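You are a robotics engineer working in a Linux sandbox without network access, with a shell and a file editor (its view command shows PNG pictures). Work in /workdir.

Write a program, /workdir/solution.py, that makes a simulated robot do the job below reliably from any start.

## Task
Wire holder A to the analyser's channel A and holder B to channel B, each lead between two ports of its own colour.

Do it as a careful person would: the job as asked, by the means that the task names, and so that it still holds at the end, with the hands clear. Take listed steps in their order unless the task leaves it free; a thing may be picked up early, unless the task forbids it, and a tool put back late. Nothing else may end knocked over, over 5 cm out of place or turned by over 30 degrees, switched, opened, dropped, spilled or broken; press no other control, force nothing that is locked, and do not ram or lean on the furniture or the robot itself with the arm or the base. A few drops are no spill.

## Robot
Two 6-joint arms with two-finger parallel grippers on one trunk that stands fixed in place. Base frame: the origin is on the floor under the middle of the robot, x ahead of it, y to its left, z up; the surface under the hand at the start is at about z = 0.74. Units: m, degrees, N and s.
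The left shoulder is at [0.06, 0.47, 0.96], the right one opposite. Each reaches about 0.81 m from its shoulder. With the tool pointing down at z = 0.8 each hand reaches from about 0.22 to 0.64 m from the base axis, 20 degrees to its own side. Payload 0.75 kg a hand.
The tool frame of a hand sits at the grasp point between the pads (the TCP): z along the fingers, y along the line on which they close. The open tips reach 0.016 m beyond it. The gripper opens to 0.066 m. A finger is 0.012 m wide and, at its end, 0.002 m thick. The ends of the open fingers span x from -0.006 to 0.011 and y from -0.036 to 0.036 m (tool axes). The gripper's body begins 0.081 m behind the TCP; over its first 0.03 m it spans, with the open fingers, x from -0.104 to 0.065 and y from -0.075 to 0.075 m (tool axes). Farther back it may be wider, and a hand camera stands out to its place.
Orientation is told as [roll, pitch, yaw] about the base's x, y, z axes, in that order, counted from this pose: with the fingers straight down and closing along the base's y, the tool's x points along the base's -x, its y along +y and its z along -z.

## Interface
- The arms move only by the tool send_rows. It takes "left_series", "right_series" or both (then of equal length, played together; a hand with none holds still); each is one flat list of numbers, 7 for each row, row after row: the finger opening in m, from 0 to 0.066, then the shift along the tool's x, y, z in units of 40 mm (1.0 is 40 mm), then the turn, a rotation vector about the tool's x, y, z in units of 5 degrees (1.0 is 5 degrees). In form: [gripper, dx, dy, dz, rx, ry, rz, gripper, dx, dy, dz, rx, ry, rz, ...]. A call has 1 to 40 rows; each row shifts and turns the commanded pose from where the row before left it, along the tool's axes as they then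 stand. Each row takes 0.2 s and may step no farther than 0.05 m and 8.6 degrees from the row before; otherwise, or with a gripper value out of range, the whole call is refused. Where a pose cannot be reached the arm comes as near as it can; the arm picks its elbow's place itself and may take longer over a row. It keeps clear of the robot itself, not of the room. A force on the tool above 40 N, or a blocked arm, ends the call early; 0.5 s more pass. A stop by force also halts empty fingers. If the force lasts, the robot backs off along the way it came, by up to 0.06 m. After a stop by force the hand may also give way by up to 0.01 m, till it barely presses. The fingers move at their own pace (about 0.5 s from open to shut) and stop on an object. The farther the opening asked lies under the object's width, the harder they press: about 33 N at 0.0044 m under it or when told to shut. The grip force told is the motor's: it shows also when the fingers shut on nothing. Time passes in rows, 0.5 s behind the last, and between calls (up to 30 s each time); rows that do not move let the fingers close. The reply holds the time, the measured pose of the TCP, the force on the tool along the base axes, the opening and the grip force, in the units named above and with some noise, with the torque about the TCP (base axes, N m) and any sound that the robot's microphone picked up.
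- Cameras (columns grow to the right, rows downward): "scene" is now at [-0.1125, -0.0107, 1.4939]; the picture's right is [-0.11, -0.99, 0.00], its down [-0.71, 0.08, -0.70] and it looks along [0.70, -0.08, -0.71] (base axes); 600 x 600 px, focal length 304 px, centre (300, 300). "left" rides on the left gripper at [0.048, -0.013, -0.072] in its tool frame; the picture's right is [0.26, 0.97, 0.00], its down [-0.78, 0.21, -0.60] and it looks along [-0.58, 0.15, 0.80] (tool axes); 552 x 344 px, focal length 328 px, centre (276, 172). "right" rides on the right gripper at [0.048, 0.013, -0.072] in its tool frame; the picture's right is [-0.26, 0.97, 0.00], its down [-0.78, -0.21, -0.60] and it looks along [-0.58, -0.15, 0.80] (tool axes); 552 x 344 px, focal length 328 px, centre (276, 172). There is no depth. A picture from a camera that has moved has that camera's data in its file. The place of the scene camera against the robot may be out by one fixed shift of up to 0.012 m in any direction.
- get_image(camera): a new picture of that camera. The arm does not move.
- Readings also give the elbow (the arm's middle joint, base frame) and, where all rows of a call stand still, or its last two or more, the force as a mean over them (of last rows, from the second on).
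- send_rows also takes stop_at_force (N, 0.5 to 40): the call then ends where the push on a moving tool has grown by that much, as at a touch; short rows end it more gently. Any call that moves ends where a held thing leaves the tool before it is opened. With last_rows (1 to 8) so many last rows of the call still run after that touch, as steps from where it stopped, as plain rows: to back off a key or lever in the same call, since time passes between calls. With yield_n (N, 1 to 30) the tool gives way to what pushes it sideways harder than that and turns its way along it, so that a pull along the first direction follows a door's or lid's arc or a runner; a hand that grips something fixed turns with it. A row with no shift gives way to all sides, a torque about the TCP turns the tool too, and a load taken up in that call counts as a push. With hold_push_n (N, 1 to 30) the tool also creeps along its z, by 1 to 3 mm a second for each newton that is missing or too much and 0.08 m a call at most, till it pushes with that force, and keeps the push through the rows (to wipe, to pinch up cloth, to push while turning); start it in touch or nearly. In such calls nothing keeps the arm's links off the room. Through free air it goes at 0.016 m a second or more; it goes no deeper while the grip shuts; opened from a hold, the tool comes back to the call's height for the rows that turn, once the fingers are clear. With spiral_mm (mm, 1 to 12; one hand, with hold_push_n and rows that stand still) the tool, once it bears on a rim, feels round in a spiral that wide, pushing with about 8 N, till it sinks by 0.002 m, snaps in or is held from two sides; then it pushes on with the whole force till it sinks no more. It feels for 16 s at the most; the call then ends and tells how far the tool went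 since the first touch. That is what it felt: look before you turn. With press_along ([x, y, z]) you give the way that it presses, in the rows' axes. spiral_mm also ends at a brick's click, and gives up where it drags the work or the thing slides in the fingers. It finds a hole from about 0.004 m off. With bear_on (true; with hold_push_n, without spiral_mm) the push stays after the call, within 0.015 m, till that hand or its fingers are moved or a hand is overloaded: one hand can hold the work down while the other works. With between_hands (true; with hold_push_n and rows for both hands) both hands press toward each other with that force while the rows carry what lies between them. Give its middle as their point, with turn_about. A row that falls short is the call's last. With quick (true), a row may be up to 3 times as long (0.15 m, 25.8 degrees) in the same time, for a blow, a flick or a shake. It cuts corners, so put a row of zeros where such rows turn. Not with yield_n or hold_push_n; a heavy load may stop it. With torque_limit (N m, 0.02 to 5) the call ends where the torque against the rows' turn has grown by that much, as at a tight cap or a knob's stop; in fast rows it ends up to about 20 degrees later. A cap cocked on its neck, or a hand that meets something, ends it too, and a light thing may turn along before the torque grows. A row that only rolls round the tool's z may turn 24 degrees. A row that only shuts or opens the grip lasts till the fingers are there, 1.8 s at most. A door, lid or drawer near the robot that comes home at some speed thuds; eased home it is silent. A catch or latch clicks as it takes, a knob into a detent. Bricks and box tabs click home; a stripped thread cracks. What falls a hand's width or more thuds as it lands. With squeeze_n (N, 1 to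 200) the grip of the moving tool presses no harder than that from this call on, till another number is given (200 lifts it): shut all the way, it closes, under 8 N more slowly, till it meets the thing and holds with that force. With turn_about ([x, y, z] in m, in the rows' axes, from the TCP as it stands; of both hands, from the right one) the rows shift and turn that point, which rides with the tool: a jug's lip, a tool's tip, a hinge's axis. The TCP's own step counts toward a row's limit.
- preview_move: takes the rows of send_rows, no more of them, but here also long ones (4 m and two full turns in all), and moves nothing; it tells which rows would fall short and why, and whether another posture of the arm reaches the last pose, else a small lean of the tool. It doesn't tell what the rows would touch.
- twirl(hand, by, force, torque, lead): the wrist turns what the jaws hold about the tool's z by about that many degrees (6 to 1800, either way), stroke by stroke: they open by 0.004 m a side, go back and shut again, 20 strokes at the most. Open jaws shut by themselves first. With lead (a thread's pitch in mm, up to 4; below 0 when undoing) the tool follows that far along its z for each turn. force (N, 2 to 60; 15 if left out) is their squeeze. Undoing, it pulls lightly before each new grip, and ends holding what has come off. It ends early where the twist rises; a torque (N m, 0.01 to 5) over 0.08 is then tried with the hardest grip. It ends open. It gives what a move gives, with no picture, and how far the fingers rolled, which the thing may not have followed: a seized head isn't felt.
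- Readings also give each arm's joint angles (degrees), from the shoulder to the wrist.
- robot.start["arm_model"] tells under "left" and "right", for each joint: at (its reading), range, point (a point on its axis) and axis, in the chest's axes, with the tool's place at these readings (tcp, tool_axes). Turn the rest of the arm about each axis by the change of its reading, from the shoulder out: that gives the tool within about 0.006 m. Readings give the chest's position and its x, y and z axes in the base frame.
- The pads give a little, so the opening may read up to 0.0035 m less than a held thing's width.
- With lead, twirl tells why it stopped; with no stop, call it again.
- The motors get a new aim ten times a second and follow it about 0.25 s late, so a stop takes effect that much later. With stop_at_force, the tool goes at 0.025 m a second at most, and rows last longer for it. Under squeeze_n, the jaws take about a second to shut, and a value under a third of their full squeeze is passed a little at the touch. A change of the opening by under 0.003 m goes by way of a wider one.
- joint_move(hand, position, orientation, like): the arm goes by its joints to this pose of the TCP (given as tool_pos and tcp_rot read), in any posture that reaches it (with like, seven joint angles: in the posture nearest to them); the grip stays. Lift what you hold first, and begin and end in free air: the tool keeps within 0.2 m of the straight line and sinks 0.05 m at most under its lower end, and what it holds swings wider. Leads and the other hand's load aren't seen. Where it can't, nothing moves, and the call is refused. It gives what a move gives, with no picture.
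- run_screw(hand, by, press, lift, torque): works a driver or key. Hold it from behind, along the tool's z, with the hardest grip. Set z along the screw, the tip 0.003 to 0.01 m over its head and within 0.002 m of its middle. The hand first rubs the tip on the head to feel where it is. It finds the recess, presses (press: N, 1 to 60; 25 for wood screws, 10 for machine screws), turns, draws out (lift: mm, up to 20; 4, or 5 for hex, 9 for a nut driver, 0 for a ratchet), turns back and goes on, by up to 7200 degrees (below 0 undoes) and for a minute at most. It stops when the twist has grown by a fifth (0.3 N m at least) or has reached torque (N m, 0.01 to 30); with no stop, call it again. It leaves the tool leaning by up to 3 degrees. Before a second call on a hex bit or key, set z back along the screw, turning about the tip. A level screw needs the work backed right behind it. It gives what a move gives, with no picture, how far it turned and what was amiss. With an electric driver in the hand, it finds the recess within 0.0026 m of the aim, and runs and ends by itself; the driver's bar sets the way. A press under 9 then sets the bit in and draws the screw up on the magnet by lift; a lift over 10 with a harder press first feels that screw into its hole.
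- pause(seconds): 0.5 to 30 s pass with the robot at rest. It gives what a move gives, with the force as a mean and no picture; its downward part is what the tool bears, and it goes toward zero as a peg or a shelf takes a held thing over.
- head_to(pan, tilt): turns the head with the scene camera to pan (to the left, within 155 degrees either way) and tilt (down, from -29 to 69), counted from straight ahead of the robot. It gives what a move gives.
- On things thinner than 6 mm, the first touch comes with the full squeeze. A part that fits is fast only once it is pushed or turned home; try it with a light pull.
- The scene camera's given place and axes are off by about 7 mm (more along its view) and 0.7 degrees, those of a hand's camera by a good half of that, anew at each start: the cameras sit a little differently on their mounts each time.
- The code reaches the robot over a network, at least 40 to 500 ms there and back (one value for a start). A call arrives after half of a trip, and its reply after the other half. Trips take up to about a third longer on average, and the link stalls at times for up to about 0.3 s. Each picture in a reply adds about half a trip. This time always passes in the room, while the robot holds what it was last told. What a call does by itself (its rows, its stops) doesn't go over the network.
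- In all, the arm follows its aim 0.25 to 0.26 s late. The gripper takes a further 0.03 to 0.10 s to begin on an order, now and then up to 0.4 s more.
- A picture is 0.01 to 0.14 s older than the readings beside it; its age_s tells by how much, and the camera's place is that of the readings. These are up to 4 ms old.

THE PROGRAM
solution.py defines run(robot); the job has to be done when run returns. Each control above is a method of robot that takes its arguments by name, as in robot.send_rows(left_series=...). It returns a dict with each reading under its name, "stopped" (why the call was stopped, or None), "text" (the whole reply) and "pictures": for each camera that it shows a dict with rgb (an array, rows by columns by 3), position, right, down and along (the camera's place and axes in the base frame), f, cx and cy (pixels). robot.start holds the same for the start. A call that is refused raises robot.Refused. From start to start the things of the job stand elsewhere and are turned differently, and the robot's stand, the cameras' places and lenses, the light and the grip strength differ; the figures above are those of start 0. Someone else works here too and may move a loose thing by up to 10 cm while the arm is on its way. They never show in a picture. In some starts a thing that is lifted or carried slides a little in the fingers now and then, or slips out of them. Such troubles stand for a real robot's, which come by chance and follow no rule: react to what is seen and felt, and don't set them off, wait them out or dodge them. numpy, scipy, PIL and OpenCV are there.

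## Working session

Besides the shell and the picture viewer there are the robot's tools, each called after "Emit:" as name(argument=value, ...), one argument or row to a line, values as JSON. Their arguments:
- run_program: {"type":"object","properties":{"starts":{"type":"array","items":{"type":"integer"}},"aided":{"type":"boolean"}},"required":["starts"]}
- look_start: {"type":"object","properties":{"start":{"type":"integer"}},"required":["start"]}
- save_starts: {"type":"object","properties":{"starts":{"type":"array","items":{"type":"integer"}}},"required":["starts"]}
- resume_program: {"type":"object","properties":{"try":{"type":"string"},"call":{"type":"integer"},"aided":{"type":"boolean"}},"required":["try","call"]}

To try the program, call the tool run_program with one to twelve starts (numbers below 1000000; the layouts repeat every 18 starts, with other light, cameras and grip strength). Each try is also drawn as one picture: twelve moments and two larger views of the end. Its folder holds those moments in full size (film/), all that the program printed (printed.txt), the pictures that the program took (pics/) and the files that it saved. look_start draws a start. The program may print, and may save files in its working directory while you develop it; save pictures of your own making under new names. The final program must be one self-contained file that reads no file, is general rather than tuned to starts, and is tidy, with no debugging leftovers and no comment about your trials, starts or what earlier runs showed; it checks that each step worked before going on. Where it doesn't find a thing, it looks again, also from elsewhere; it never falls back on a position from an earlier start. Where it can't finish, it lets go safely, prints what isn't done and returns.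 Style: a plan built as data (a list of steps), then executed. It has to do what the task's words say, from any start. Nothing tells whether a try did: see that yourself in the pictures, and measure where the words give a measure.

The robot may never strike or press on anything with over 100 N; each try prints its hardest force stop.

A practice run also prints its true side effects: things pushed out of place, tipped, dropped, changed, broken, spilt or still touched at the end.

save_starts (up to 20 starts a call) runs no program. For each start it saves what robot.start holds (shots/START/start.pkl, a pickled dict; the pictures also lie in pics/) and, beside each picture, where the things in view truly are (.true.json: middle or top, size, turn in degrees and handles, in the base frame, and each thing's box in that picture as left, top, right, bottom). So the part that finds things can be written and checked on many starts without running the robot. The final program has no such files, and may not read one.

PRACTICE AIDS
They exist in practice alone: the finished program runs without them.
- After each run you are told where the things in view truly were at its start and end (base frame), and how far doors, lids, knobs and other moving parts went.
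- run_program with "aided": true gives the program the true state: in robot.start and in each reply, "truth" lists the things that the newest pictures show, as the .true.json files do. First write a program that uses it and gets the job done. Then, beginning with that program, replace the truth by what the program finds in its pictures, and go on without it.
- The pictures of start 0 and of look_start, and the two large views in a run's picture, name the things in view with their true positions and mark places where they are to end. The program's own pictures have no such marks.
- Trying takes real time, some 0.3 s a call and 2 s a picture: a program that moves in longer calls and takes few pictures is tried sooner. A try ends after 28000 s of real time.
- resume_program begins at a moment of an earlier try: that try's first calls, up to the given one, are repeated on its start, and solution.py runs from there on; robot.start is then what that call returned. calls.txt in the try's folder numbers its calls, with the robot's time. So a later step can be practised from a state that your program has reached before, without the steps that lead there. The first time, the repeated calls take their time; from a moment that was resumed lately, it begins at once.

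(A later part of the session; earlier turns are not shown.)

View /tmp/m0.png

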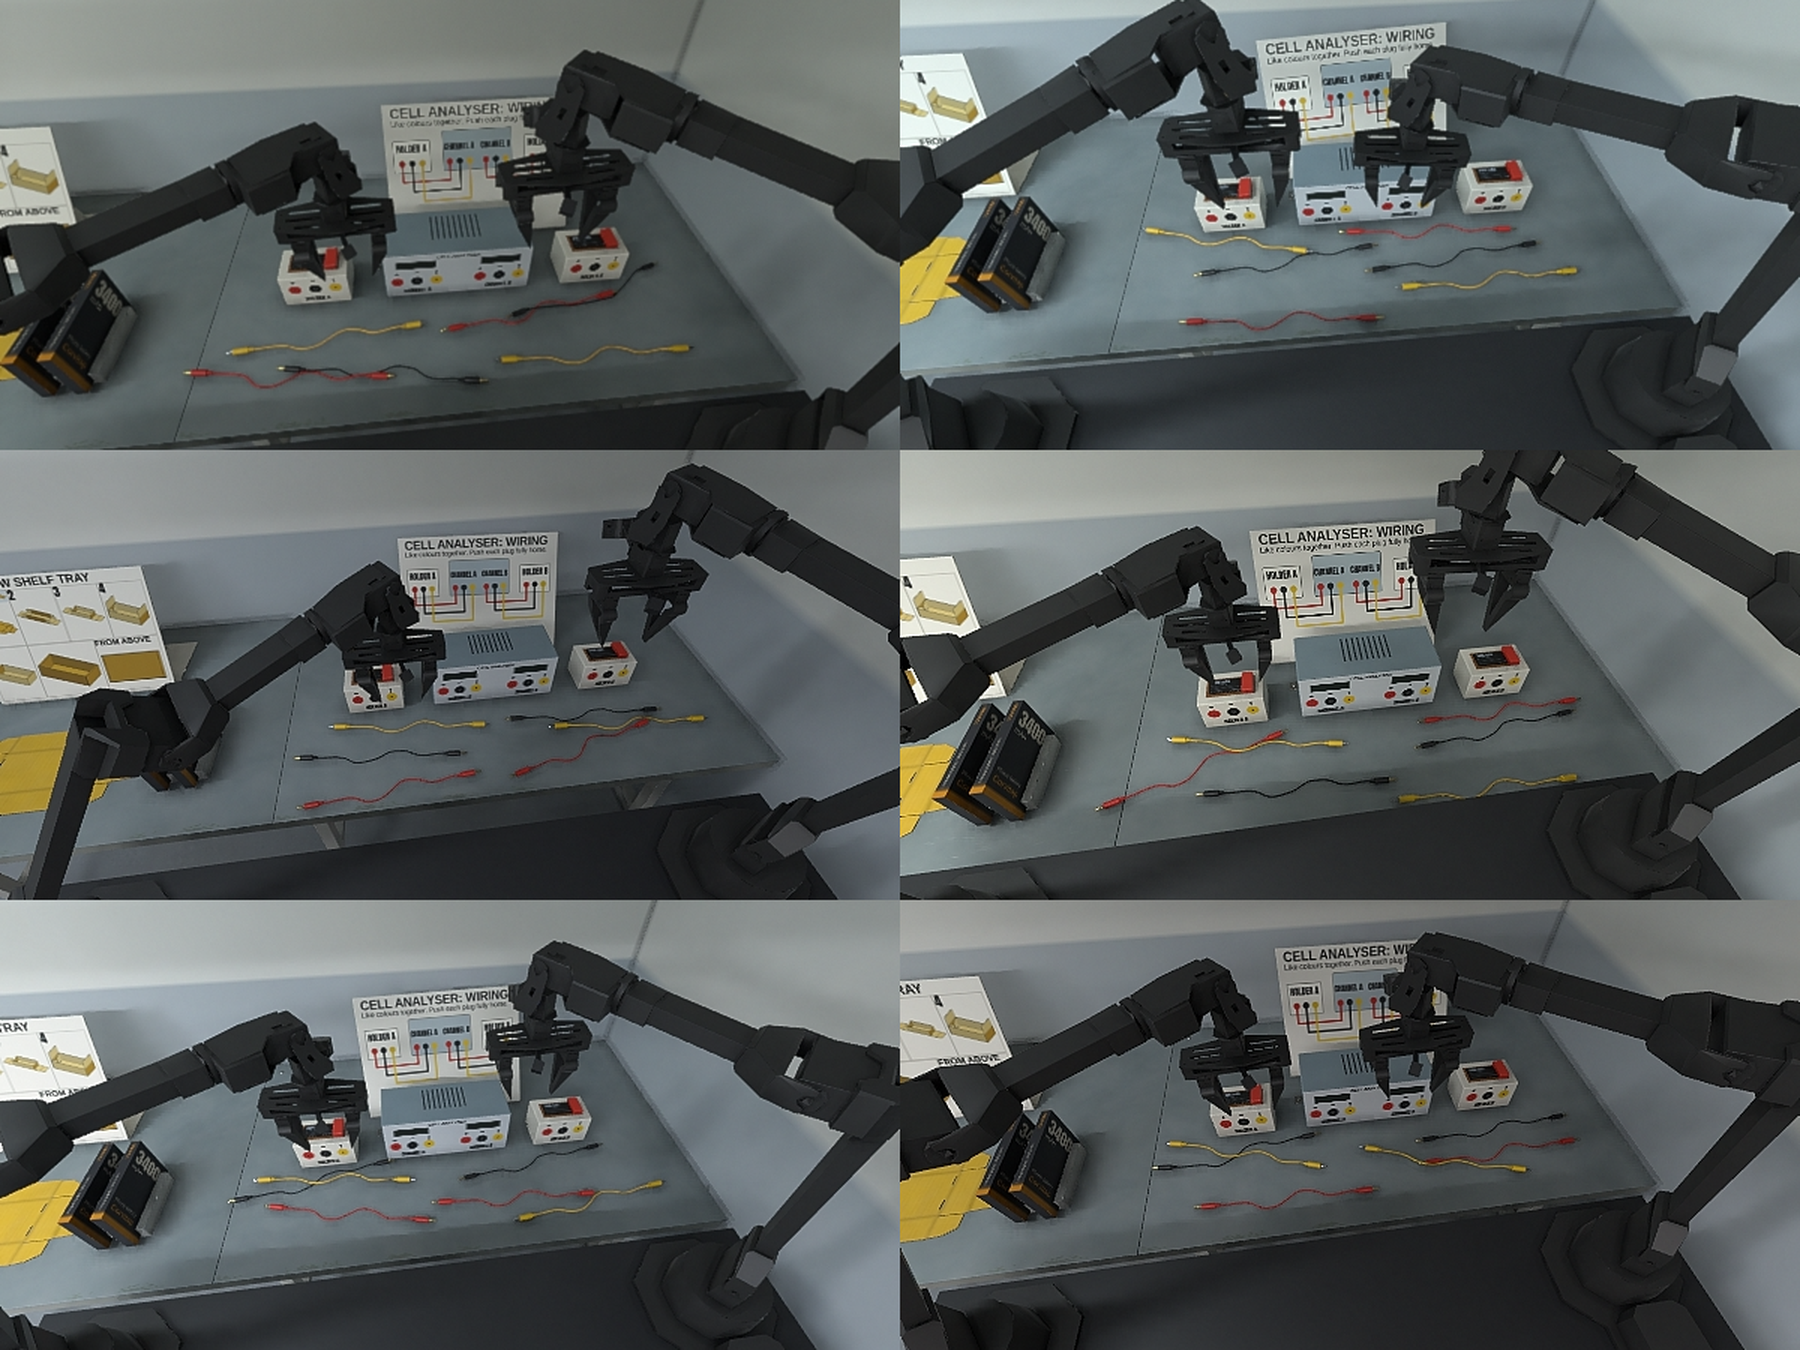

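View /tmp/m1.png

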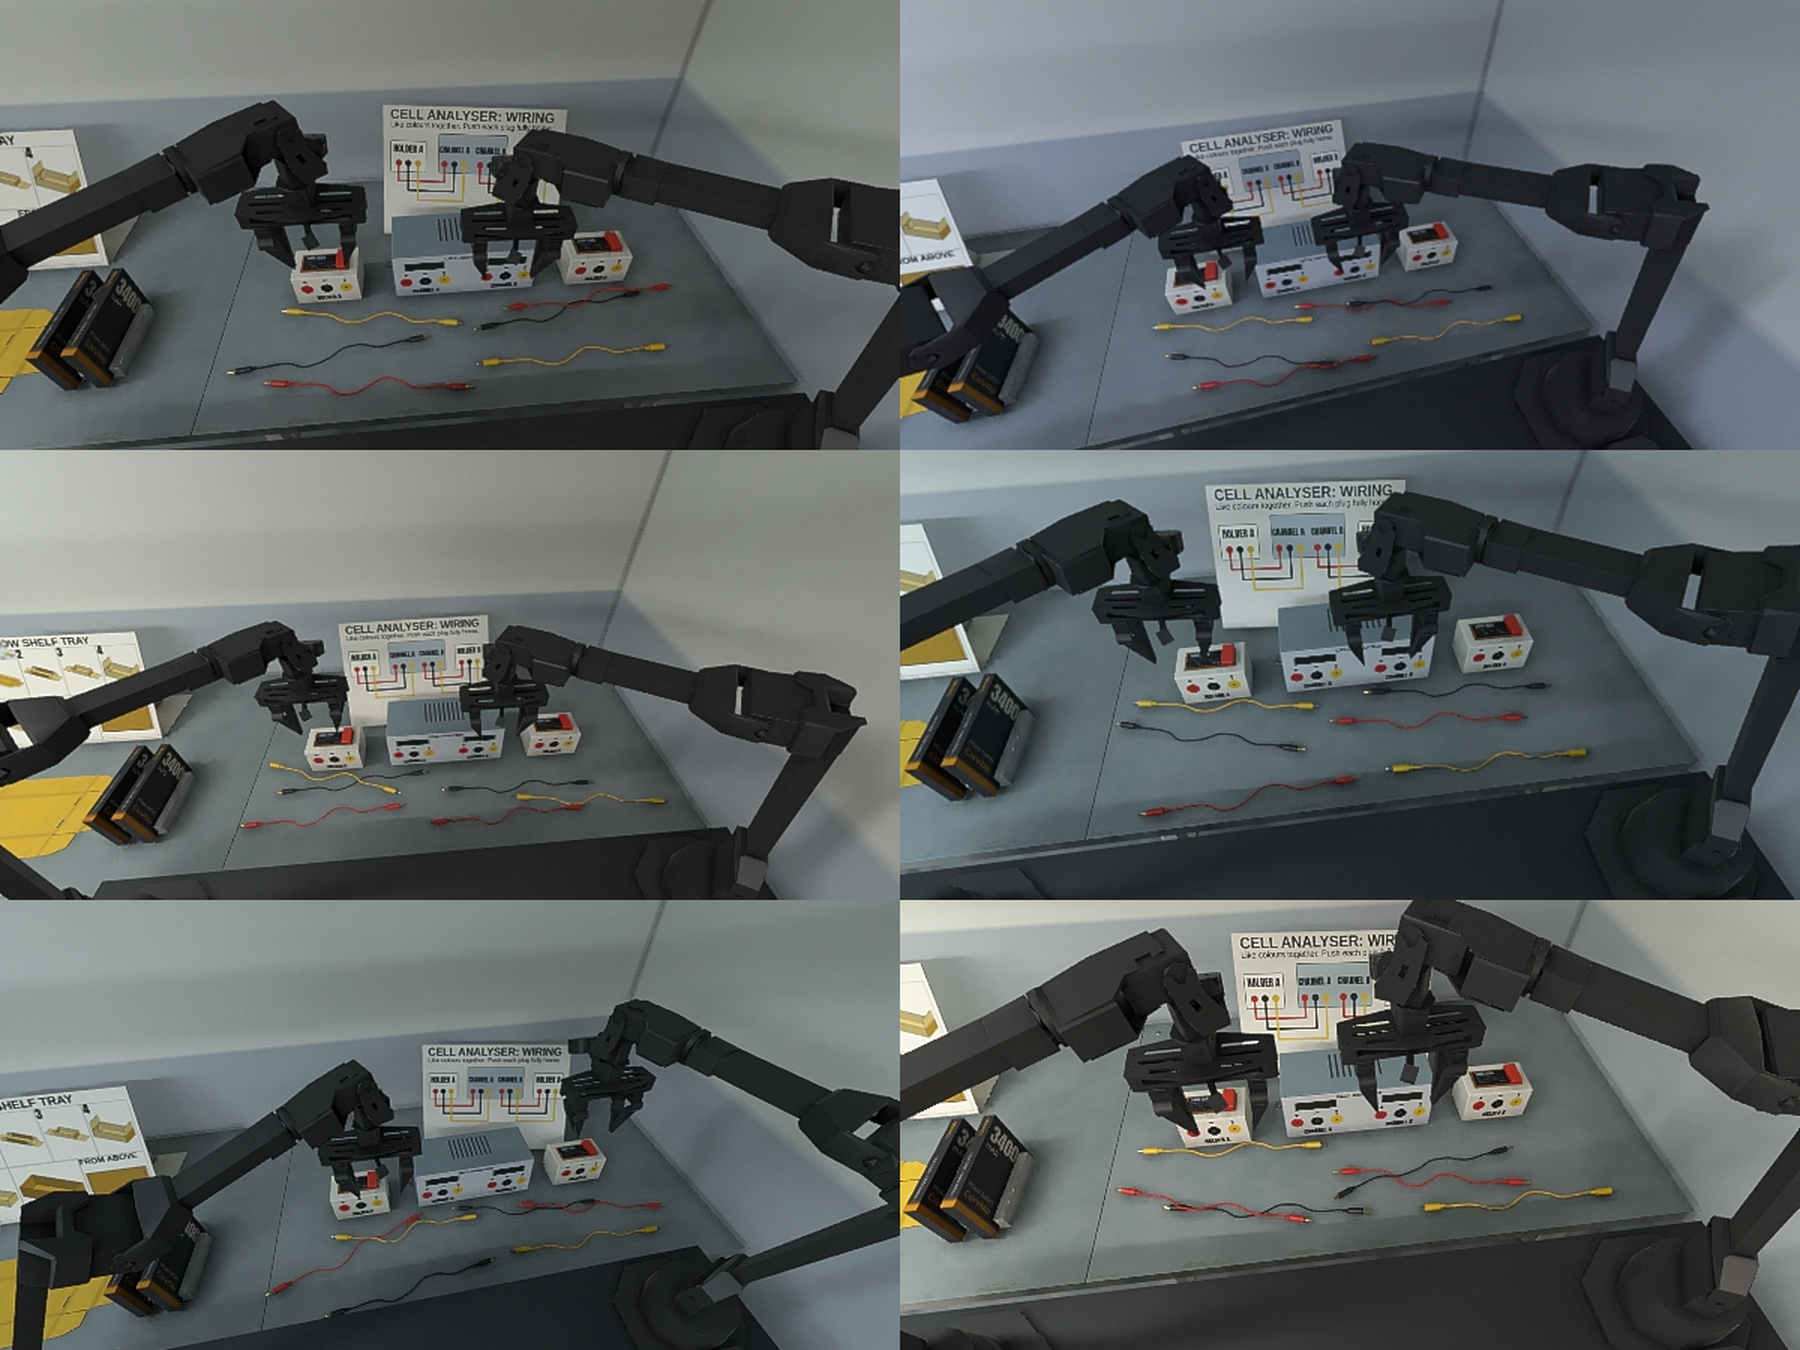

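View /tmp/m2.png

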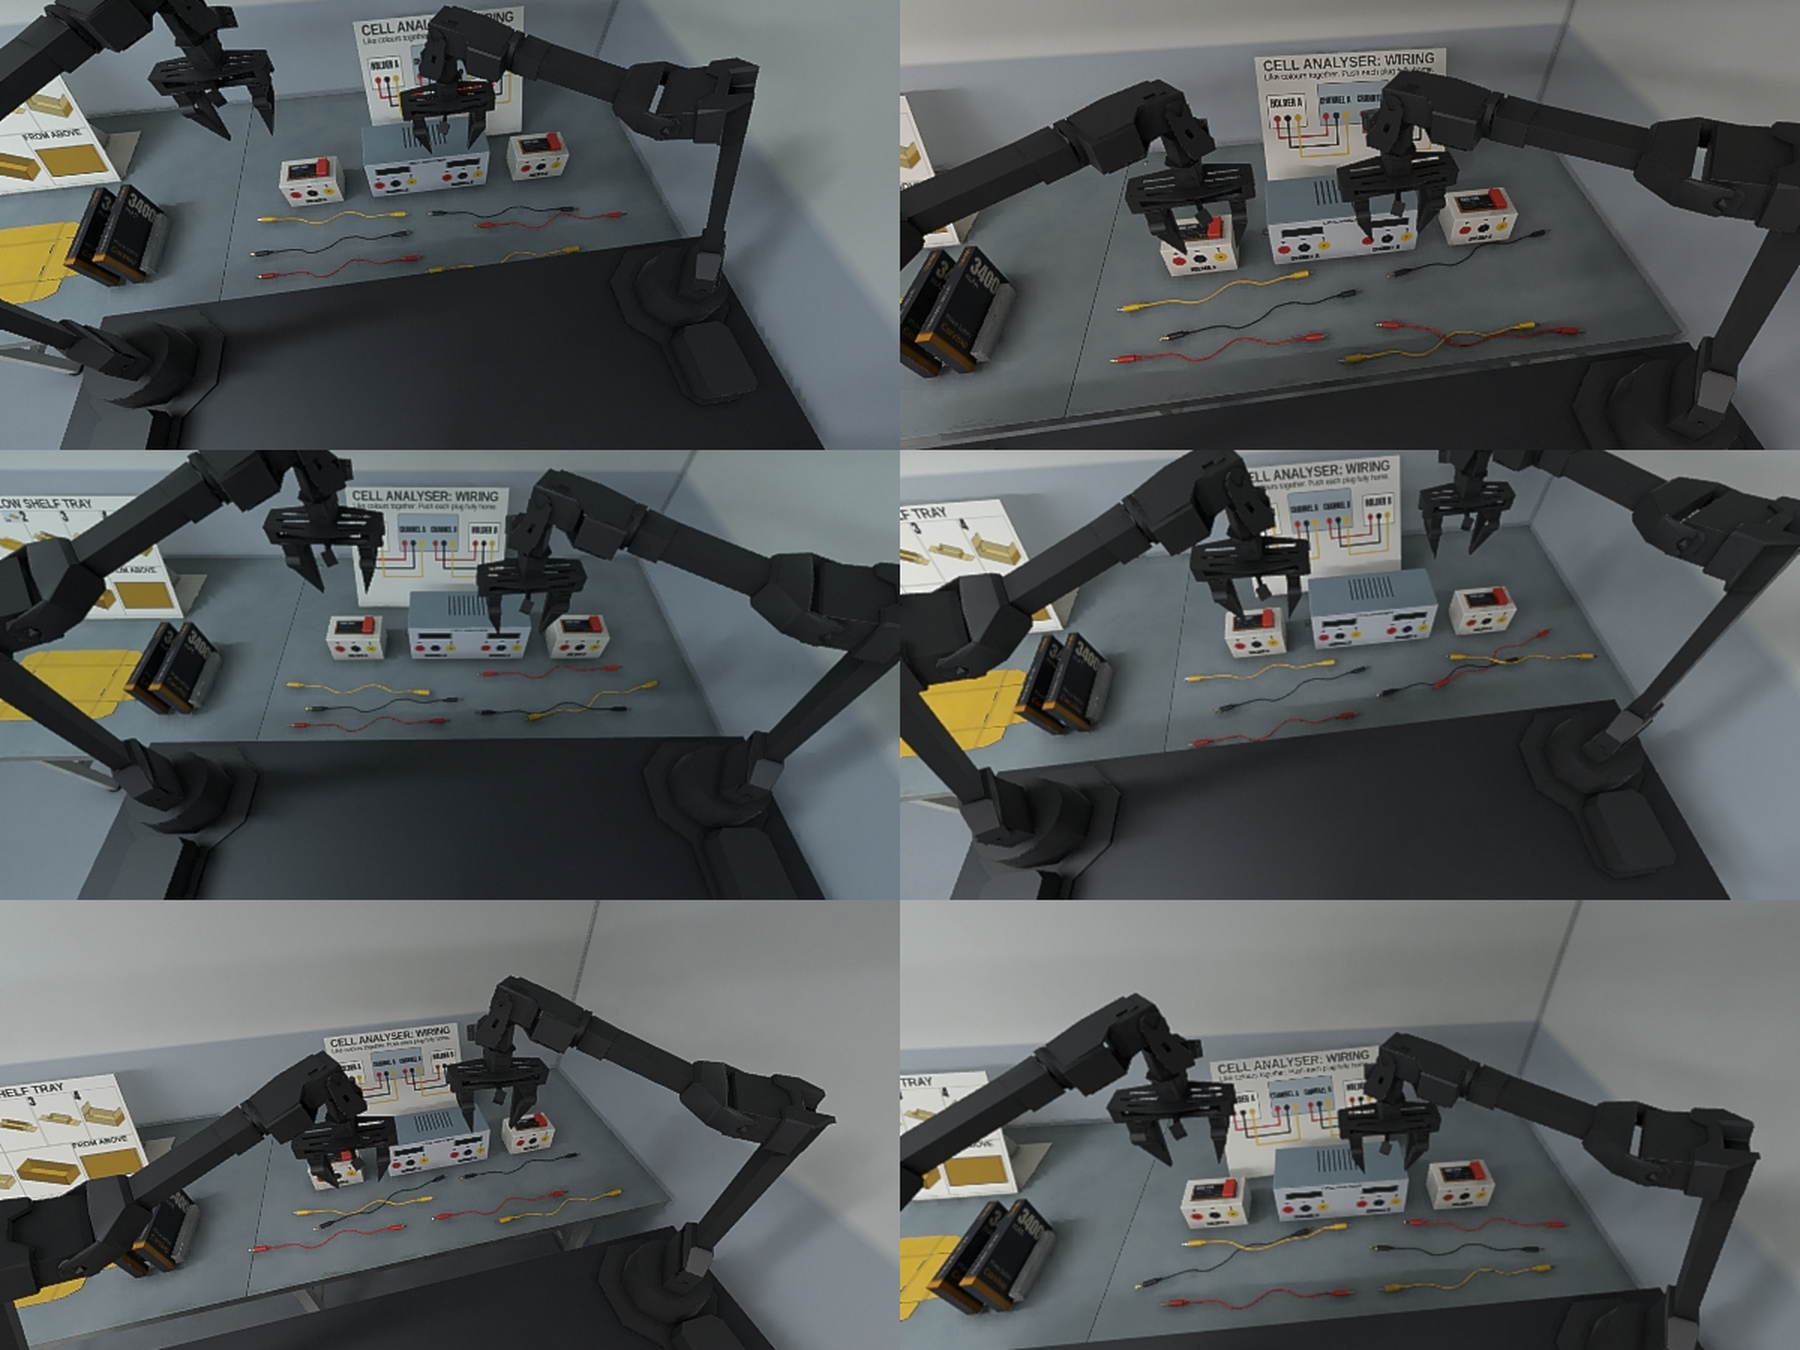

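```bash
mkdir -p /workdir/dev && cd /workdir && cat > dev/base.py <<'EOF'
import numpy as np, pickle, time
from scipy.spatial.transform import Rotation as Rot
R0 = np.diag([-1.0, 1.0, -1.0])
def rpy_to_R(rpy):
    return Rot.from_euler('xyz', rpy, degrees=True).as_matrix() @ R0
def R_to_rpy(R):
    return Rot.from_matrix(R @ R0.T).as_euler('xyz', degrees=True)
LOG = []
def log(tag, r, extra=None):
    d = {k: v for k, v in r.items()}
    LOG.append((tag, d, extra))
def dump():
    pickle.dump(LOG, open('log.pkl', 'wb'))
class Arm:
    def __init__(s, robot, side):
        s.robot, s.side = robot, side
        s.last = robot.start
        s.p = np.array(robot.start[side + '_tool_pos']); s.R = rpy_to_R(robot.start[side + '_tcp_rot'])
        s.g = 0.066
    def rows(s, p, R, g=None, step=0.035, turn=7.0, hold=0):
        if g is not None: s.g = g
        p = np.array(p, float)
        rv = Rot.from_matrix(s.R.T @ R).as_rotvec()
        n = max(1, int(np.ceil(max(np.linalg.norm(p - s.p) / step, np.degrees(np.linalg.norm(rv)) / turn))))
        out = []; Rc = s.R
        for i in range(n):
            d = Rc.T @ ((p - s.p) / n)
            out += [s.g, *(d / 0.04), *(np.degrees(rv) / n / 5)]
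            Rc = Rc @ Rot.from_rotvec(rv / n).as_matrix()
        out += [s.g, 0, 0, 0, 0, 0, 0] * hold
        s.p, s.R = p, R
        return [float(x) for x in out]
    def go(s, p, rpy=None, g=None, step=0.035, turn=7.0, hold=0, tag='', **kw):
        R = s.R if rpy is None else rpy_to_R(rpy)
        t0 = time.time()
        r = s.robot.send_rows(**{s.side + '_series': s.rows(p, R, g, step, turn, hold)}, **kw)
        s.last = r
        m = np.array(r[s.side + '_tool_pos'])
        print(tag, s.side, 't', r['time'], 'cmd', np.round(s.p, 4), np.round(R_to_rpy(s.R), 1), 'err', np.round((m - s.p) * 1000, 1), r[s.side + '_tcp_rot'], 'F', r[s.side + '_ft_force'], 'w', r[s.side + '_gripper_width'], r['stopped'], list(r.get('pictures', {})), round(time.time() - t0, 2))
        log(tag, r, dict(side=s.side, p=s.p.copy(), R=s.R.copy()))
        return r
EOF
cat dev/base.py > solution.py; cat >> solution.py <<'EOF'
def run(robot):
    L, R = Arm(robot, 'left'), Arm(robot, 'right')
    print([a for a in dir(robot) if not a.startswith('_')])
    log('start', robot.start)
    r = R.go([0.30, -0.45, 1.05], [0, 0, 0], tag='away')
    print(r['text'])
    def pic(c):
        t0 = time.time(); r = robot.get_image(camera=c); log('pic', r); print('pic', c, r.get('time'), list(r['pictures']), round(time.time() - t0, 2)); return r
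    L.go([0.38, 0.25, 1.0], [0, 0, 0], tag='a'); r = pic('left'); print(r['text']); pic('scene')
    L.go([0.42, 0.16, 0.88], [0, 0, 0], tag='b'); pic('left')
    L.go([0.45, 0.16, 0.80], [0, 0, 0], tag='c'); pic('left')
    for k in range(5):
        L.go(L.p + [0.001, 0, 0], tag='dx')
    for k in range(5):
        L.go(L.p + [0, 0.001, 0], tag='dy')
    for k in range(5):
        L.go(L.p + [0, 0, 0.001], tag='dz')
    for k in range(3):
        L.go(L.p, tag='still')
    L.go([0.45, -0.04, 0.80], [0, 0, 0], tag='d'); pic('left')
    L.go([0.45, -0.04, 0.84], [0, -30, 0], tag='e'); pic('left'); pic('scene')
    L.go([0.40, 0.30, 0.84], [0, 0, 90], tag='f'); pic('left')
    L.go([0.403, 0.328, 0.79], [0, 0, 90], g=0.03, tag='g'); pic('left'); pic('scene')
    L.go([0.403, 0.328, 0.79], [0, 0, 90], g=0.0, tag='g'); pic('left')
    L.go([0.40, 0.30, 0.9], [0, 0, 0], tag='h')
    dump()
EOF
```

```text
(no output)
```

Emit:
run_program(
  starts=[0],
  aided=true,
)

```text
start 0: the program ran to its end; ended at 40 s after 39 calls; force stops 0; side effects: none; picture: runs/003_start0/film.png
truly, at the start (base frame, m): red lead middle [0.338, 0.228, 0.743]; red plug middle [0.364, 0.393, 0.746], turned 29.0 degrees; red plug middle [0.323, 0.061, 0.746], turned 166.0 degrees; black lead middle [0.331, 0.06, 0.743]; black plug middle [0.354, 0.226, 0.746], turned 154.0 degrees; black plug middle [0.297, -0.103, 0.746], turned 166.0 degrees; yellow lead middle [0.416, 0.162, 0.743]; yellow plug middle [0.403, 0.328, 0.746], turned 169.0 degrees; yellow plug middle [0.43, -0.003, 0.746], turned 146.0 degrees; red lead middle [0.44, -0.247, 0.743]; red plug middle [0.414, -0.082, 0.746], turned 131.0 degrees; red plug middle [0.467, -0.412, 0.746],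 turned 32.0 degrees; black lead middle [0.468, -0.38, 0.743]; black plug middle [0.437, -0.213, 0.746], turned 21.0 degrees; black plug middle [0.536, -0.532, 0.746], turned -166.0 degrees; yellow lead middle [0.328, -0.339, 0.743]
truly, at the end (base frame, m): red lead middle [0.338, 0.228, 0.743]; red plug middle [0.364, 0.393, 0.746], turned 29.0 degrees; red plug middle [0.323, 0.061, 0.746], turned 166.0 degrees; black lead middle [0.331, 0.06, 0.743]; black plug middle [0.354, 0.226, 0.746], turned 154.0 degrees; black plug middle [0.297, -0.103, 0.746], turned 166.0 degrees; yellow lead middle [0.416, 0.162, 0.743]; yellow plug middle [0.403, 0.328, 0.746], turned 169.0 degrees; yellow plug middle [0.43, -0.003, 0.746], turned 146.0 degrees; red lead middle [0.44, -0.247, 0.743]; red plug middle [0.414, -0.082, 0.746], turned 131.0 degrees; red plug middle [0.467, -0.412, 0.746], turned 32.0 degrees; black lead middle [0.468, -0.38, 0.743]; black plug middle [0.437, -0.213, 0.746], turned 21.0 degrees; black plug middle [0.536, -0.532, 0.746], turned -166.0 degrees; yellow lead middle [0.328, -0.339, 0.743]
2 0.8  ] [0. 0. 0.] err [ 0.4 -2.7  4.1] [-0.6, -0.3, 0.0] F [-2.7, 2.1, 1.8] w 0.066 None [] 0.45
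dy left t 16.0 cmd [0.455 0.163 0.8  ] [0. 0. 0.] err [ 0.6 -3.3  4. ] [-0.6, -0.3, 0.0] F [0.8, -1.5, 0.9] w 0.066 None [] 0.43
dy left t 16.9 cmd [0.455 0.164 0.8  ] [0. 0. 0.] err [ 0.5 -2.9  3.4] [-0.5, -0.2, 0.0] F [2.6, -2.5, 2.0] w 0.066 None [] 0.64
dy left t 17.8 cmd [0.455 0.165 0.8  ] [0. 0. 0.] err [ 0.6 -3.5  3.1] [-0.4, -0.1, 0.0] F [2.7, -2.5, 2.3] w 0.066 None [] 0.29
dz left t 18.7 cmd [0.455 0.165 0.801] [0. 0. 0.] err [ 0.3 -2.8  1.4] [-0.4, 0.0, -0.1] F [4.2, -2.2, 0.1] w 0.066 None [] 0.3
dz left t 19.6 cmd [0.455 0.165 0.802] [0. 0. 0.] err [ 0.2 -2.7  0.3] [-0.4, 0.0, 0.0] F [-0.3, 0.0, 0.3] w 0.066 None [] 0.3
dz left t 20.6 cmd [0.455 0.165 0.803] [0. 0. 0.] err [ 0.2 -2.5 -0.8] [-0.4, 0.0, 0.0] F [-0.4, -0.7, 0.4] w 0.066 None [] 0.29
dz left t 21.5 cmd [0.455 0.165 0.804] [0. 0. 0.] err [-0.7 -2.  -1.9] [-0.2, 0.2, 0.0] F [-0.5, 0.0, -0.6] w 0.066 None [] 0.34
dz left t 22.5 cmd [0.455 0.165 0.805] [0. 0. 0.] err [-0.7 -2.  -2.8] [-0.2, 0.2, 0.0] F [-0.6, -0.8, -1.1] w 0.066 None [] 0.65
still left t 23.4 cmd [0.455 0.165 0.805] [0. 0. 0.] err [-0.7 -1.9 -2.8] [-0.2, 0.2, 0.0] F [0.2, 0.1, -0.7] w 0.066 None [] 0.42
still left t 24.3 cmd [0.455 0.165 0.805] [0. 0. 0.] err [-0.7 -1.9 -2.7] [-0.2, 0.2, 0.0] F [-1.2, 1.2, -0.8] w 0.066 None [] 0.42
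still left t 25.2 cmd [0.455 0.165 0.805] [0. 0. 0.] err [-0.7 -1.9 -2.7] [-0.2, 0.2, 0.0] F [0.6, 0.9, -0.3] w 0.066 None [] 0.41
d left t 26.9 cmd [ 0.45 -0.04  0.8 ] [0. 0. 0.] err [ 3.8 50.3  9. ] [-0.7, -0.4, -0.1] F [-6.8, 8.9, 0.8] w 0.066 None [] 0.82
pic left None ['left'] 0.61
e left t 29.0 cmd [ 0.45 -0.04  0.84] [  0. -30.   0.] err [  0.2  55.4 -17.6] [1.4, -28.6, -0.2] F [7.9, -12.3, -2.8] w 0.066 None [] 0.78
pic left None ['left'] 0.5
pic scene None ['scene'] 0.61
f left t 33.1 cmd [0.4  0.3  0.84] [ 0.  0. 90.] err [-1.2 48.1 -5.8] [0.9, 0.2, 89.5] F [7.3, -2.1, -2.8] w 0.066 None [] 1.07
pic left None ['left'] 0.54
g left t 34.6 cmd [0.403 0.328 0.79 ] [ 0.  0. 90.] err [ 3.5 46.   7.7] [-0.8, 1.1, 89.9] F [1.4, -0.4, 3.7] w 0.0297 None [] 0.38
pic left None ['left'] 0.57
pic scene None ['scene'] 0.62
g left t 36.3 cmd [0.403 0.328 0.79 ] [ 0.  0. 90.] err [ 3.6 46.9  6.3] [-0.7, 1.1, 90.0] F [-2.8, -0.9, 2.2] w 0.0 None [] 0.37
pic left None ['left'] 0.34
h left t 39.9 cmd [0.4 0.3 0.9] [0. 0. 0.] err [-1.8 52.6 -8.3] [-0.4, 1.4, 0.7] F [0.8, 0.6, -5.2] w 0.0 None [] 0.99
```

```bash
cd /workdir; ls runs/003_start0 runs/003_start0/pics; head -c 7000 runs/003_start0/printed.txt; head -20 runs/003_start0/calls.txt | cut -c1-200
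```

```text
runs/003_start0:
calls.txt
film
film.png
log.pkl
pics
printed.txt
solution.py

runs/003_start0/pics:
000_left.json
000_left.png
000_right.json
000_right.png
000_scene.json
000_scene.png
003_left.json
003_left.png
004_scene.json
004_scene.png
006_left.json
006_left.png
008_left.json
008_left.png
032_left.json
032_left.png
034_left.json
034_left.png
035_scene.json
035_scene.png
037_left.json
037_left.png
040_left.json
040_left.png
041_scene.json
041_scene.png
043_left.json
043_left.png
['Refused', 'start']
away right t 2.3 cmd [ 0.3  -0.45  1.05] [0. 0. 0.] err [ 1.4  1.4 -1. ] [0.2, 0.8, 0.1] F [6.4, 1.0, 3.4] w 0.0663 None [] 0.73
time: 2.3
left_tool_pos: [0.3429, 0.0881, 1.0142]
left_tcp_rot: [0.6, 0.4, 0.0]
left_ft_force: [2.0, -3.6, 1.7]
left_torque: [0.12, 0.14, -0.03]
left_gripper_width: 0.066
left_gripper_force: 0.0
left_joint angles: [53.5, 24.4, 0.0, 64.6, 0.0, 91.8, 53.4]
left_elbow: [0.1686, 0.3268, 1.2091]
right_tool_pos: [0.3014, -0.4486, 1.049]
right_tcp_rot: [0.2, 0.8, 0.1]
right_ft_force: [6.4, 1.0, 3.4]
right_torque: [-0.05, 0.17, -0.01]
right_gripper_width: 0.0663
right_gripper_force: 0.0
right_joint angles: [4.9, -21.5, 0.0, 113.8, 0.3, 88.5, 4.7]
right_elbow: [0.0053, -0.4725, 1.2606]
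right joints allow a turn about the tool's z of: [170.0, -180.0]
chest position: [-0.0, -0.0002, 0.9599]
chest axes: [[1.0, 0.0, 0.0], [0.0, 1.0, 0.0], [0.0, 0.0, 1.0]]
head pan, tilt: [-6.5, 45.5]
a left t 4.1 cmd [0.38 0.25 1.  ] [0. 0. 0.] err [ 1.7 -1.7 -6.1] [0.5, 1.0, 0.1] F [7.3, -5.8, 1.7] w 0.066 None [] 0.57
pic left None ['left'] 0.53
taken
pic scene None ['scene'] 0.62
b left t 6.5 cmd [0.42 0.16 0.88] [0. 0. 0.] err [-0.7  3.2  5. ] [-0.3, 0.1, -0.1] F [-6.3, 5.0, 0.4] w 0.066 None [] 0.58
pic left None ['left'] 0.46
c left t 8.2 cmd [0.45 0.16 0.8 ] [0. 0. 0.] err [-2.5 -0.6  5.8] [-0.3, 0.1, -0.1] F [-7.0, 6.7, 2.5] w 0.066 None [] 0.45
pic left None ['left'] 0.43
dx left t 9.4 cmd [0.451 0.16  0.8  ] [0. 0. 0.] err [-2.2 -0.9  5.1] [-0.4, 0.0, -0.1] F [-6.0, 6.8, 2.9] w 0.066 None [] 0.37
dx left t 10.3 cmd [0.452 0.16  0.8  ] [0. 0. 0.] err [-0.6 -1.6  5.5] [-0.5, -0.3, -0.1] F [-7.2, 4.9, 1.7] w 0.066 None [] 0.32
dx left t 11.3 cmd [0.453 0.16  0.8  ] [0. 0. 0.] err [-1.1 -1.9  5.4] [-0.6, -0.3, -0.1] F [-7.7, 5.1, 1.5] w 0.066 None [] 0.45
dx left t 12.2 cmd [0.454 0.16  0.8  ] [0. 0. 0.] err [-1.1 -1.8  5.1] [-0.6, -0.3, -0.1] F [-8.4, 5.1, 0.6] w 0.066 None [] 0.3
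dx left t 13.1 cmd [0.455 0.16  0.8  ] [0. 0. 0.] err [-1.1 -2.2  5. ] [-0.6, -0.3, -0.1] F [-8.1, 5.2, 1.4] w 0.066 None [] 0.44
dy left t 14.1 cmd [0.455 0.161 0.8  ] [0. 0. 0.] err [-0.3 -2.5  4.4] [-0.6, -0.3, -0.1] F [-7.7, 6.4, 0.9] w 0.066 None [] 0.43
dy left t 15.1 cmd [0.455 0.162 0.8  ] [0. 0. 0.] err [ 0.4 -2.7  4.1] [-0.6, -0.3, 0.0] F [-2.7, 2.1, 1.8] w 0.066 None [] 0.45
dy left t 16.0 cmd [0.455 0.163 0.8  ] [0. 0. 0.] err [ 0.6 -3.3  4. ] [-0.6, -0.3, 0.0] F [0.8, -1.5, 0.9] w 0.066 None [] 0.43
dy left t 16.9 cmd [0.455 0.164 0.8  ] [0. 0. 0.] err [ 0.5 -2.9  3.4] [-0.5, -0.2, 0.0] F [2.6, -2.5, 2.0] w 0.066 None [] 0.64
dy left t 17.8 cmd [0.455 0.165 0.8  ] [0. 0. 0.] err [ 0.6 -3.5  3.1] [-0.4, -0.1, 0.0] F [2.7, -2.5, 2.3] w 0.066 None [] 0.29
dz left t 18.7 cmd [0.455 0.165 0.801] [0. 0. 0.] err [ 0.3 -2.8  1.4] [-0.4, 0.0, -0.1] F [4.2, -2.2, 0.1] w 0.066 None [] 0.3
dz left t 19.6 cmd [0.455 0.165 0.802] [0. 0. 0.] err [ 0.2 -2.7  0.3] [-0.4, 0.0, 0.0] F [-0.3, 0.0, 0.3] w 0.066 None [] 0.3
dz left t 20.6 cmd [0.455 0.165 0.803] [0. 0. 0.] err [ 0.2 -2.5 -0.8] [-0.4, 0.0, 0.0] F [-0.4, -0.7, 0.4] w 0.066 None [] 0.29
dz left t 21.5 cmd [0.455 0.165 0.804] [0. 0. 0.] err [-0.7 -2.  -1.9] [-0.2, 0.2, 0.0] F [-0.5, 0.0, -0.6] w 0.066 None [] 0.34
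dz left t 22.5 cmd [0.455 0.165 0.805] [0. 0. 0.] err [-0.7 -2.  -2.8] [-0.2, 0.2, 0.0] F [-0.6, -0.8, -1.1] w 0.066 None [] 0.65
still left t 23.4 cmd [0.455 0.165 0.805] [0. 0. 0.] err [-0.7 -1.9 -2.8] [-0.2, 0.2, 0.0] F [0.2, 0.1, -0.7] w 0.066 None [] 0.42
still left t 24.3 cmd [0.455 0.165 0.805] [0. 0. 0.] err [-0.7 -1.9 -2.7] [-0.2, 0.2, 0.0] F [-1.2, 1.2, -0.8] w 0.066 None [] 0.42
still left t 25.2 cmd [0.455 0.165 0.805] [0. 0. 0.] err [-0.7 -1.9 -2.7] [-0.2, 0.2, 0.0] F [0.6, 0.9, -0.3] w 0.066 None [] 0.41
d left t 26.9 cmd [ 0.45 -0.04  0.8 ] [0. 0. 0.] err [ 3.8 50.3  9. ] [-0.7, -0.4, -0.1] F [-6.8, 8.9, 0.8] w 0.066 None [] 0.82
pic left None ['left'] 0.61
e left t 29.0 cmd [ 0.45 -0.04  0.84] [  0. -30.   0.] err [  0.2  55.4 -17.6] [1.4, -28.6, -0.2] F [7.9, -12.3, -2.8] w 0.066 None [] 0.78
pic left None ['left'] 0.5
pic scene None ['scene'] 0.61
f left t 33.1 cmd [0.4  0.3  0.84] [ 0.  0. 90.] err [-1.2 48.1 -5.8] [0.9, 0.2, 89.5] F [7.3, -2.1, -2.8] w 0.066 None [] 1.07
pic left None ['left'] 0.54
g left t 34.6 cmd [0.403 0.328 0.79 ] [ 0.  0. 90.] err [ 3.5 46.   7.7] [-0.8, 1.1, 89.9] F [1.4, -0.4, 3.7] w 0.0297 None [] 0.38
pic left None ['left'] 0.57
pic scene None ['scene'] 0.62
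g left t 36.3 cmd [0.403 0.328 0.79 ] [ 0.  0. 90.] err [ 3.6 46.9  6.3] [-0.7, 1.1, 90.0] F [-2.8, -0.9, 2.2] w 0.0 None [] 0.37
pic left None ['left'] 0.34
h left t 39.9 cmd [0.4 0.3 0.9] [0. 0. 0.] err [-1.8 52.6 -8.3] [-0.4, 1.4, 0.7] F [0.8, 0.6, -5.2] w 0.0 None [] 0.99
1 2.3 s send_rows
2 4.1 s send_rows
3 4.3 s get_image
4 4.7 s get_image
5 6.5 s send_rows
6 6.7 s get_image
7 8.2 s send_rows
8 8.4 s get_image
9 9.4 s send_rows
10 10.3 s send_rows
11 11.3 s send_rows
12 12.2 s send_rows
13 13.1 s send_rows
14 14.1 s send_rows
15 15.1 s send_rows
16 16.0 s send_rows
17 16.9 s send_rows
18 17.8 s send_rows
19 18.7 s send_rows
20 19.6 s send_rows
```

View /workdir/runs/003_start0/film.png

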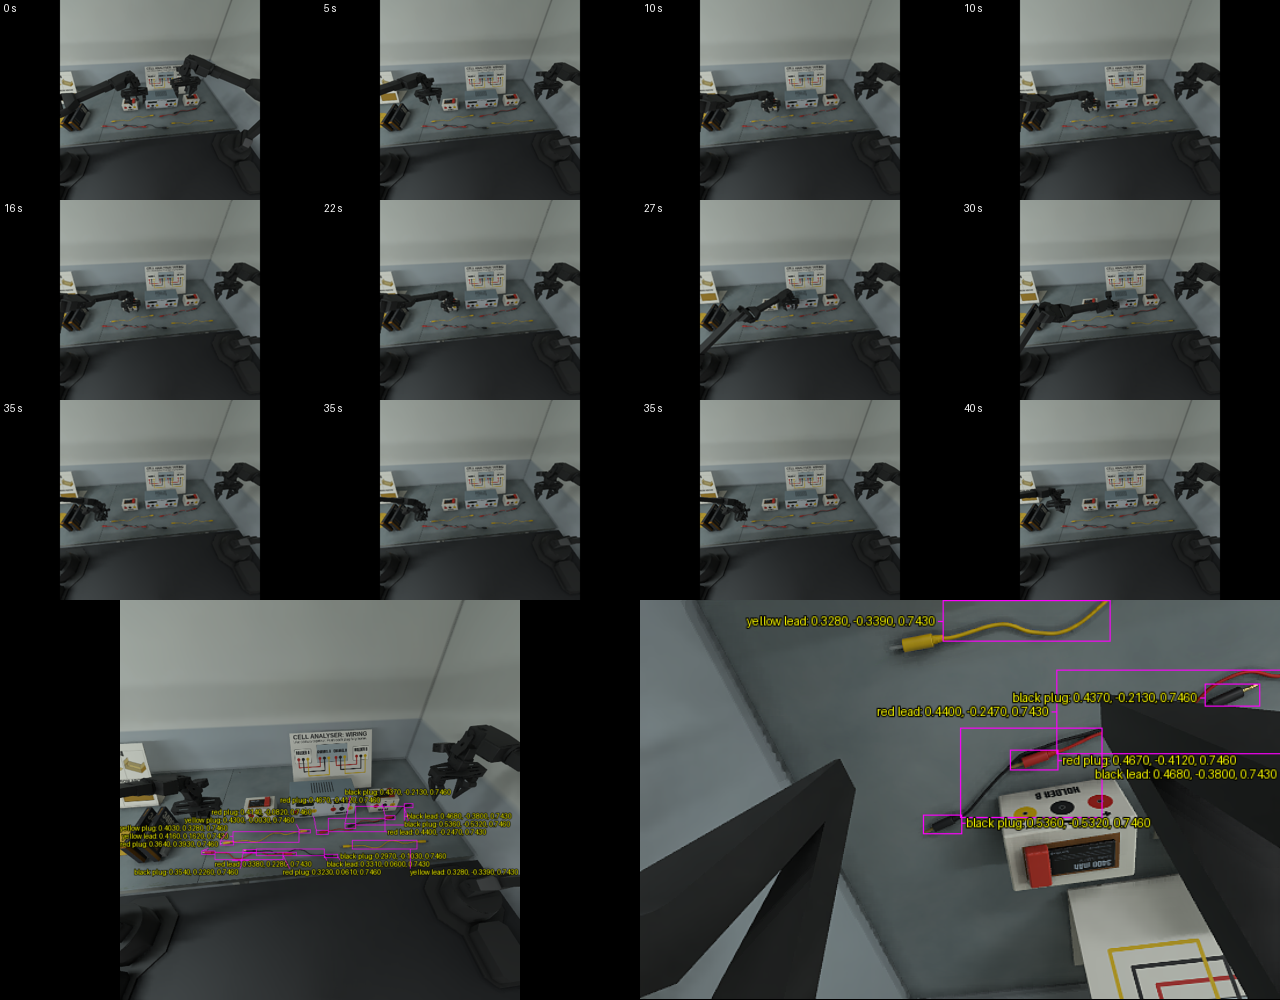

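```bash
cd /workdir; cat > dev/mont.py <<'EOF'
import sys, numpy as np
from PIL import Image, ImageDraw
def mont(ims, out, cols=2, scale=1.5, labels=None, rot=False):
    ims=[Image.open(i).convert('RGB') if isinstance(i,str) else Image.fromarray(i) for i in ims]
    if rot: ims=[i.rotate(180) if i.size[0]!=i.size[1] else i for i in ims]
    ims=[i.resize((int(i.size[0]*scale),int(i.size[1]*scale)),Image.LANCZOS) for i in ims]
    w=max(i.size[0] for i in ims); h=max(i.size[1] for i in ims)
    rows=(len(ims)+cols-1)//cols
    M=Image.new('RGB',(w*cols,h*rows))
    for k,i in enumerate(ims):
        M.paste(i,((k%cols)*w,(k//cols)*h))
        if labels: ImageDraw.Draw(M).text(((k%cols)*w+3,(k//cols)*h+3),str(labels[k]),fill=(0,255,0))
    M.save(out)
if __name__=='__main__':
    out,cols,scale=sys.argv[1],int(sys.argv[2]),float(sys.argv[3])
    mont(sys.argv[4:],out,cols,scale,[s.split('/')[-1] for s in sys.argv[4:]])
EOF
python3 -c "
import pickle
L=pickle.load(open('runs/003_start0/log.pkl','rb'))
for t,r,e in L:
    if t in 'de': print(t,r['text'], [k for k in r])
print([ (k, r[k]) for t,r,e in L if t=='pic' for k in r if k not in('pictures','truth')][:4])
"; P=runs/003_start0/pics; python3 dev/mont.py /tmp/a.png 2 1.6 $P/003_left.png $P/006_left.png $P/008_left.png $P/032_left.png $P/034_left.png $P/037_left.png $P/040_left.png $P/043_left.png
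```

```text
d time: 26.9
left_tool_pos: [0.4538, 0.0103, 0.809]
left_tcp_rot: [-0.7, -0.4, -0.1]
left_ft_force: [-6.8, 8.9, 0.8]
left_torque: [-0.21, -0.09, 0.02]
left_gripper_width: 0.066
left_gripper_force: 0.0
left_joint angles: [49.4, 70.2, 0.0, 19.2, 0.2, 89.8, 49.2]
left_elbow: [0.2556, 0.2388, 1.0058]
left hand out of reach, approached as far as the arm can: row 5 (row 5: joint 2 at its end (1 is at the shoulder); short by 0.018 m and 0.0 degrees)
right_tool_pos: [0.3004, -0.4501, 1.0484]
right_tcp_rot: [0.3, 0.6, -0.1]
right_ft_force: [2.5, 0.3, -0.2]
right_torque: [0.01, 0.04, 0.0]
right_gripper_width: 0.0663
right_gripper_force: 0.0
right_joint angles: [4.4, -21.9, 0.0, 114.3, 0.4, 88.2, 4.5]
right_elbow: [0.0052, -0.4723, 1.2592]
left joints allow a turn about the tool's z of: [220.0, -120.0]
chest position: [-0.0, -0.0002, 0.9599]
chest axes: [[1.0, 0.0, 0.0], [0.0, 1.0, 0.0], [0.0, 0.0, 1.0]]
head pan, tilt: [-6.5, 45.5] ['stopped', 'text', 'time', 'left_tool_pos', 'left_tcp_rot', 'left_ft_force', 'left_torque', 'left_gripper_width', 'left_gripper_force', 'left_joint angles', 'left_elbow', 'left hand out of reach, approached as far as the arm can', 'right_tool_pos', 'right_tcp_rot', 'right_ft_force', 'right_torque', 'right_gripper_width', 'right_gripper_force', 'right_joint angles', 'right_elbow', "left joints allow a turn about the tool's z of", 'chest position', 'chest axes', 'head pan, tilt', 'truth', 'pictures']
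e time: 29.0
left_tool_pos: [0.4502, 0.0154, 0.8224]
left_tcp_rot: [1.4, -28.6, -0.2]
left_ft_force: [7.9, -12.3, -2.8]
left_torque: [0.13, 0.16, 0.08]
left_gripper_width: 0.066
left_gripper_force: 0.0
left_joint angles: [57.3, 49.6, 0.0, 62.1, -29.7, 56.9, 71.4]
left_elbow: [0.2028, 0.2442, 1.1106]
right_tool_pos: [0.3004, -0.4501, 1.0485]
right_tcp_rot: [0.3, 0.6, -0.1]
right_ft_force: [2.5, -0.1, 0.2]
right_torque: [-0.01, 0.03, -0.01]
right_gripper_width: 0.0663
right_gripper_force: 0.0
right_joint angles: [4.4, -21.9, 0.0, 114.3, 0.4, 88.2, 4.5]
right_elbow: [0.0025, -0.4721, 1.2609]
left joints allow a turn about the tool's z of: [240.0, -100.0]
chest position: [-0.0, -0.0002, 0.9599]
chest axes: [[1.0, 0.0, 0.0], [0.0, 1.0, 0.0], [0.0, 0.0, 1.0]]
head pan, tilt: [-6.5, 45.5] ['stopped', 'text', 'time', 'left_tool_pos', 'left_tcp_rot', 'left_ft_force', 'left_torque', 'left_gripper_width', 'left_gripper_force', 'left_joint angles', 'left_elbow', 'right_tool_pos', 'right_tcp_rot', 'right_ft_force', 'right_torque', 'right_gripper_width', 'right_gripper_force', 'right_joint angles', 'right_elbow', "left joints allow a turn about the tool's z of", 'chest position', 'chest axes', 'head pan, tilt', 'truth', 'pictures']
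[('stopped', None), ('text', 'taken'), ('taken', ''), ('stopped', None)]
```

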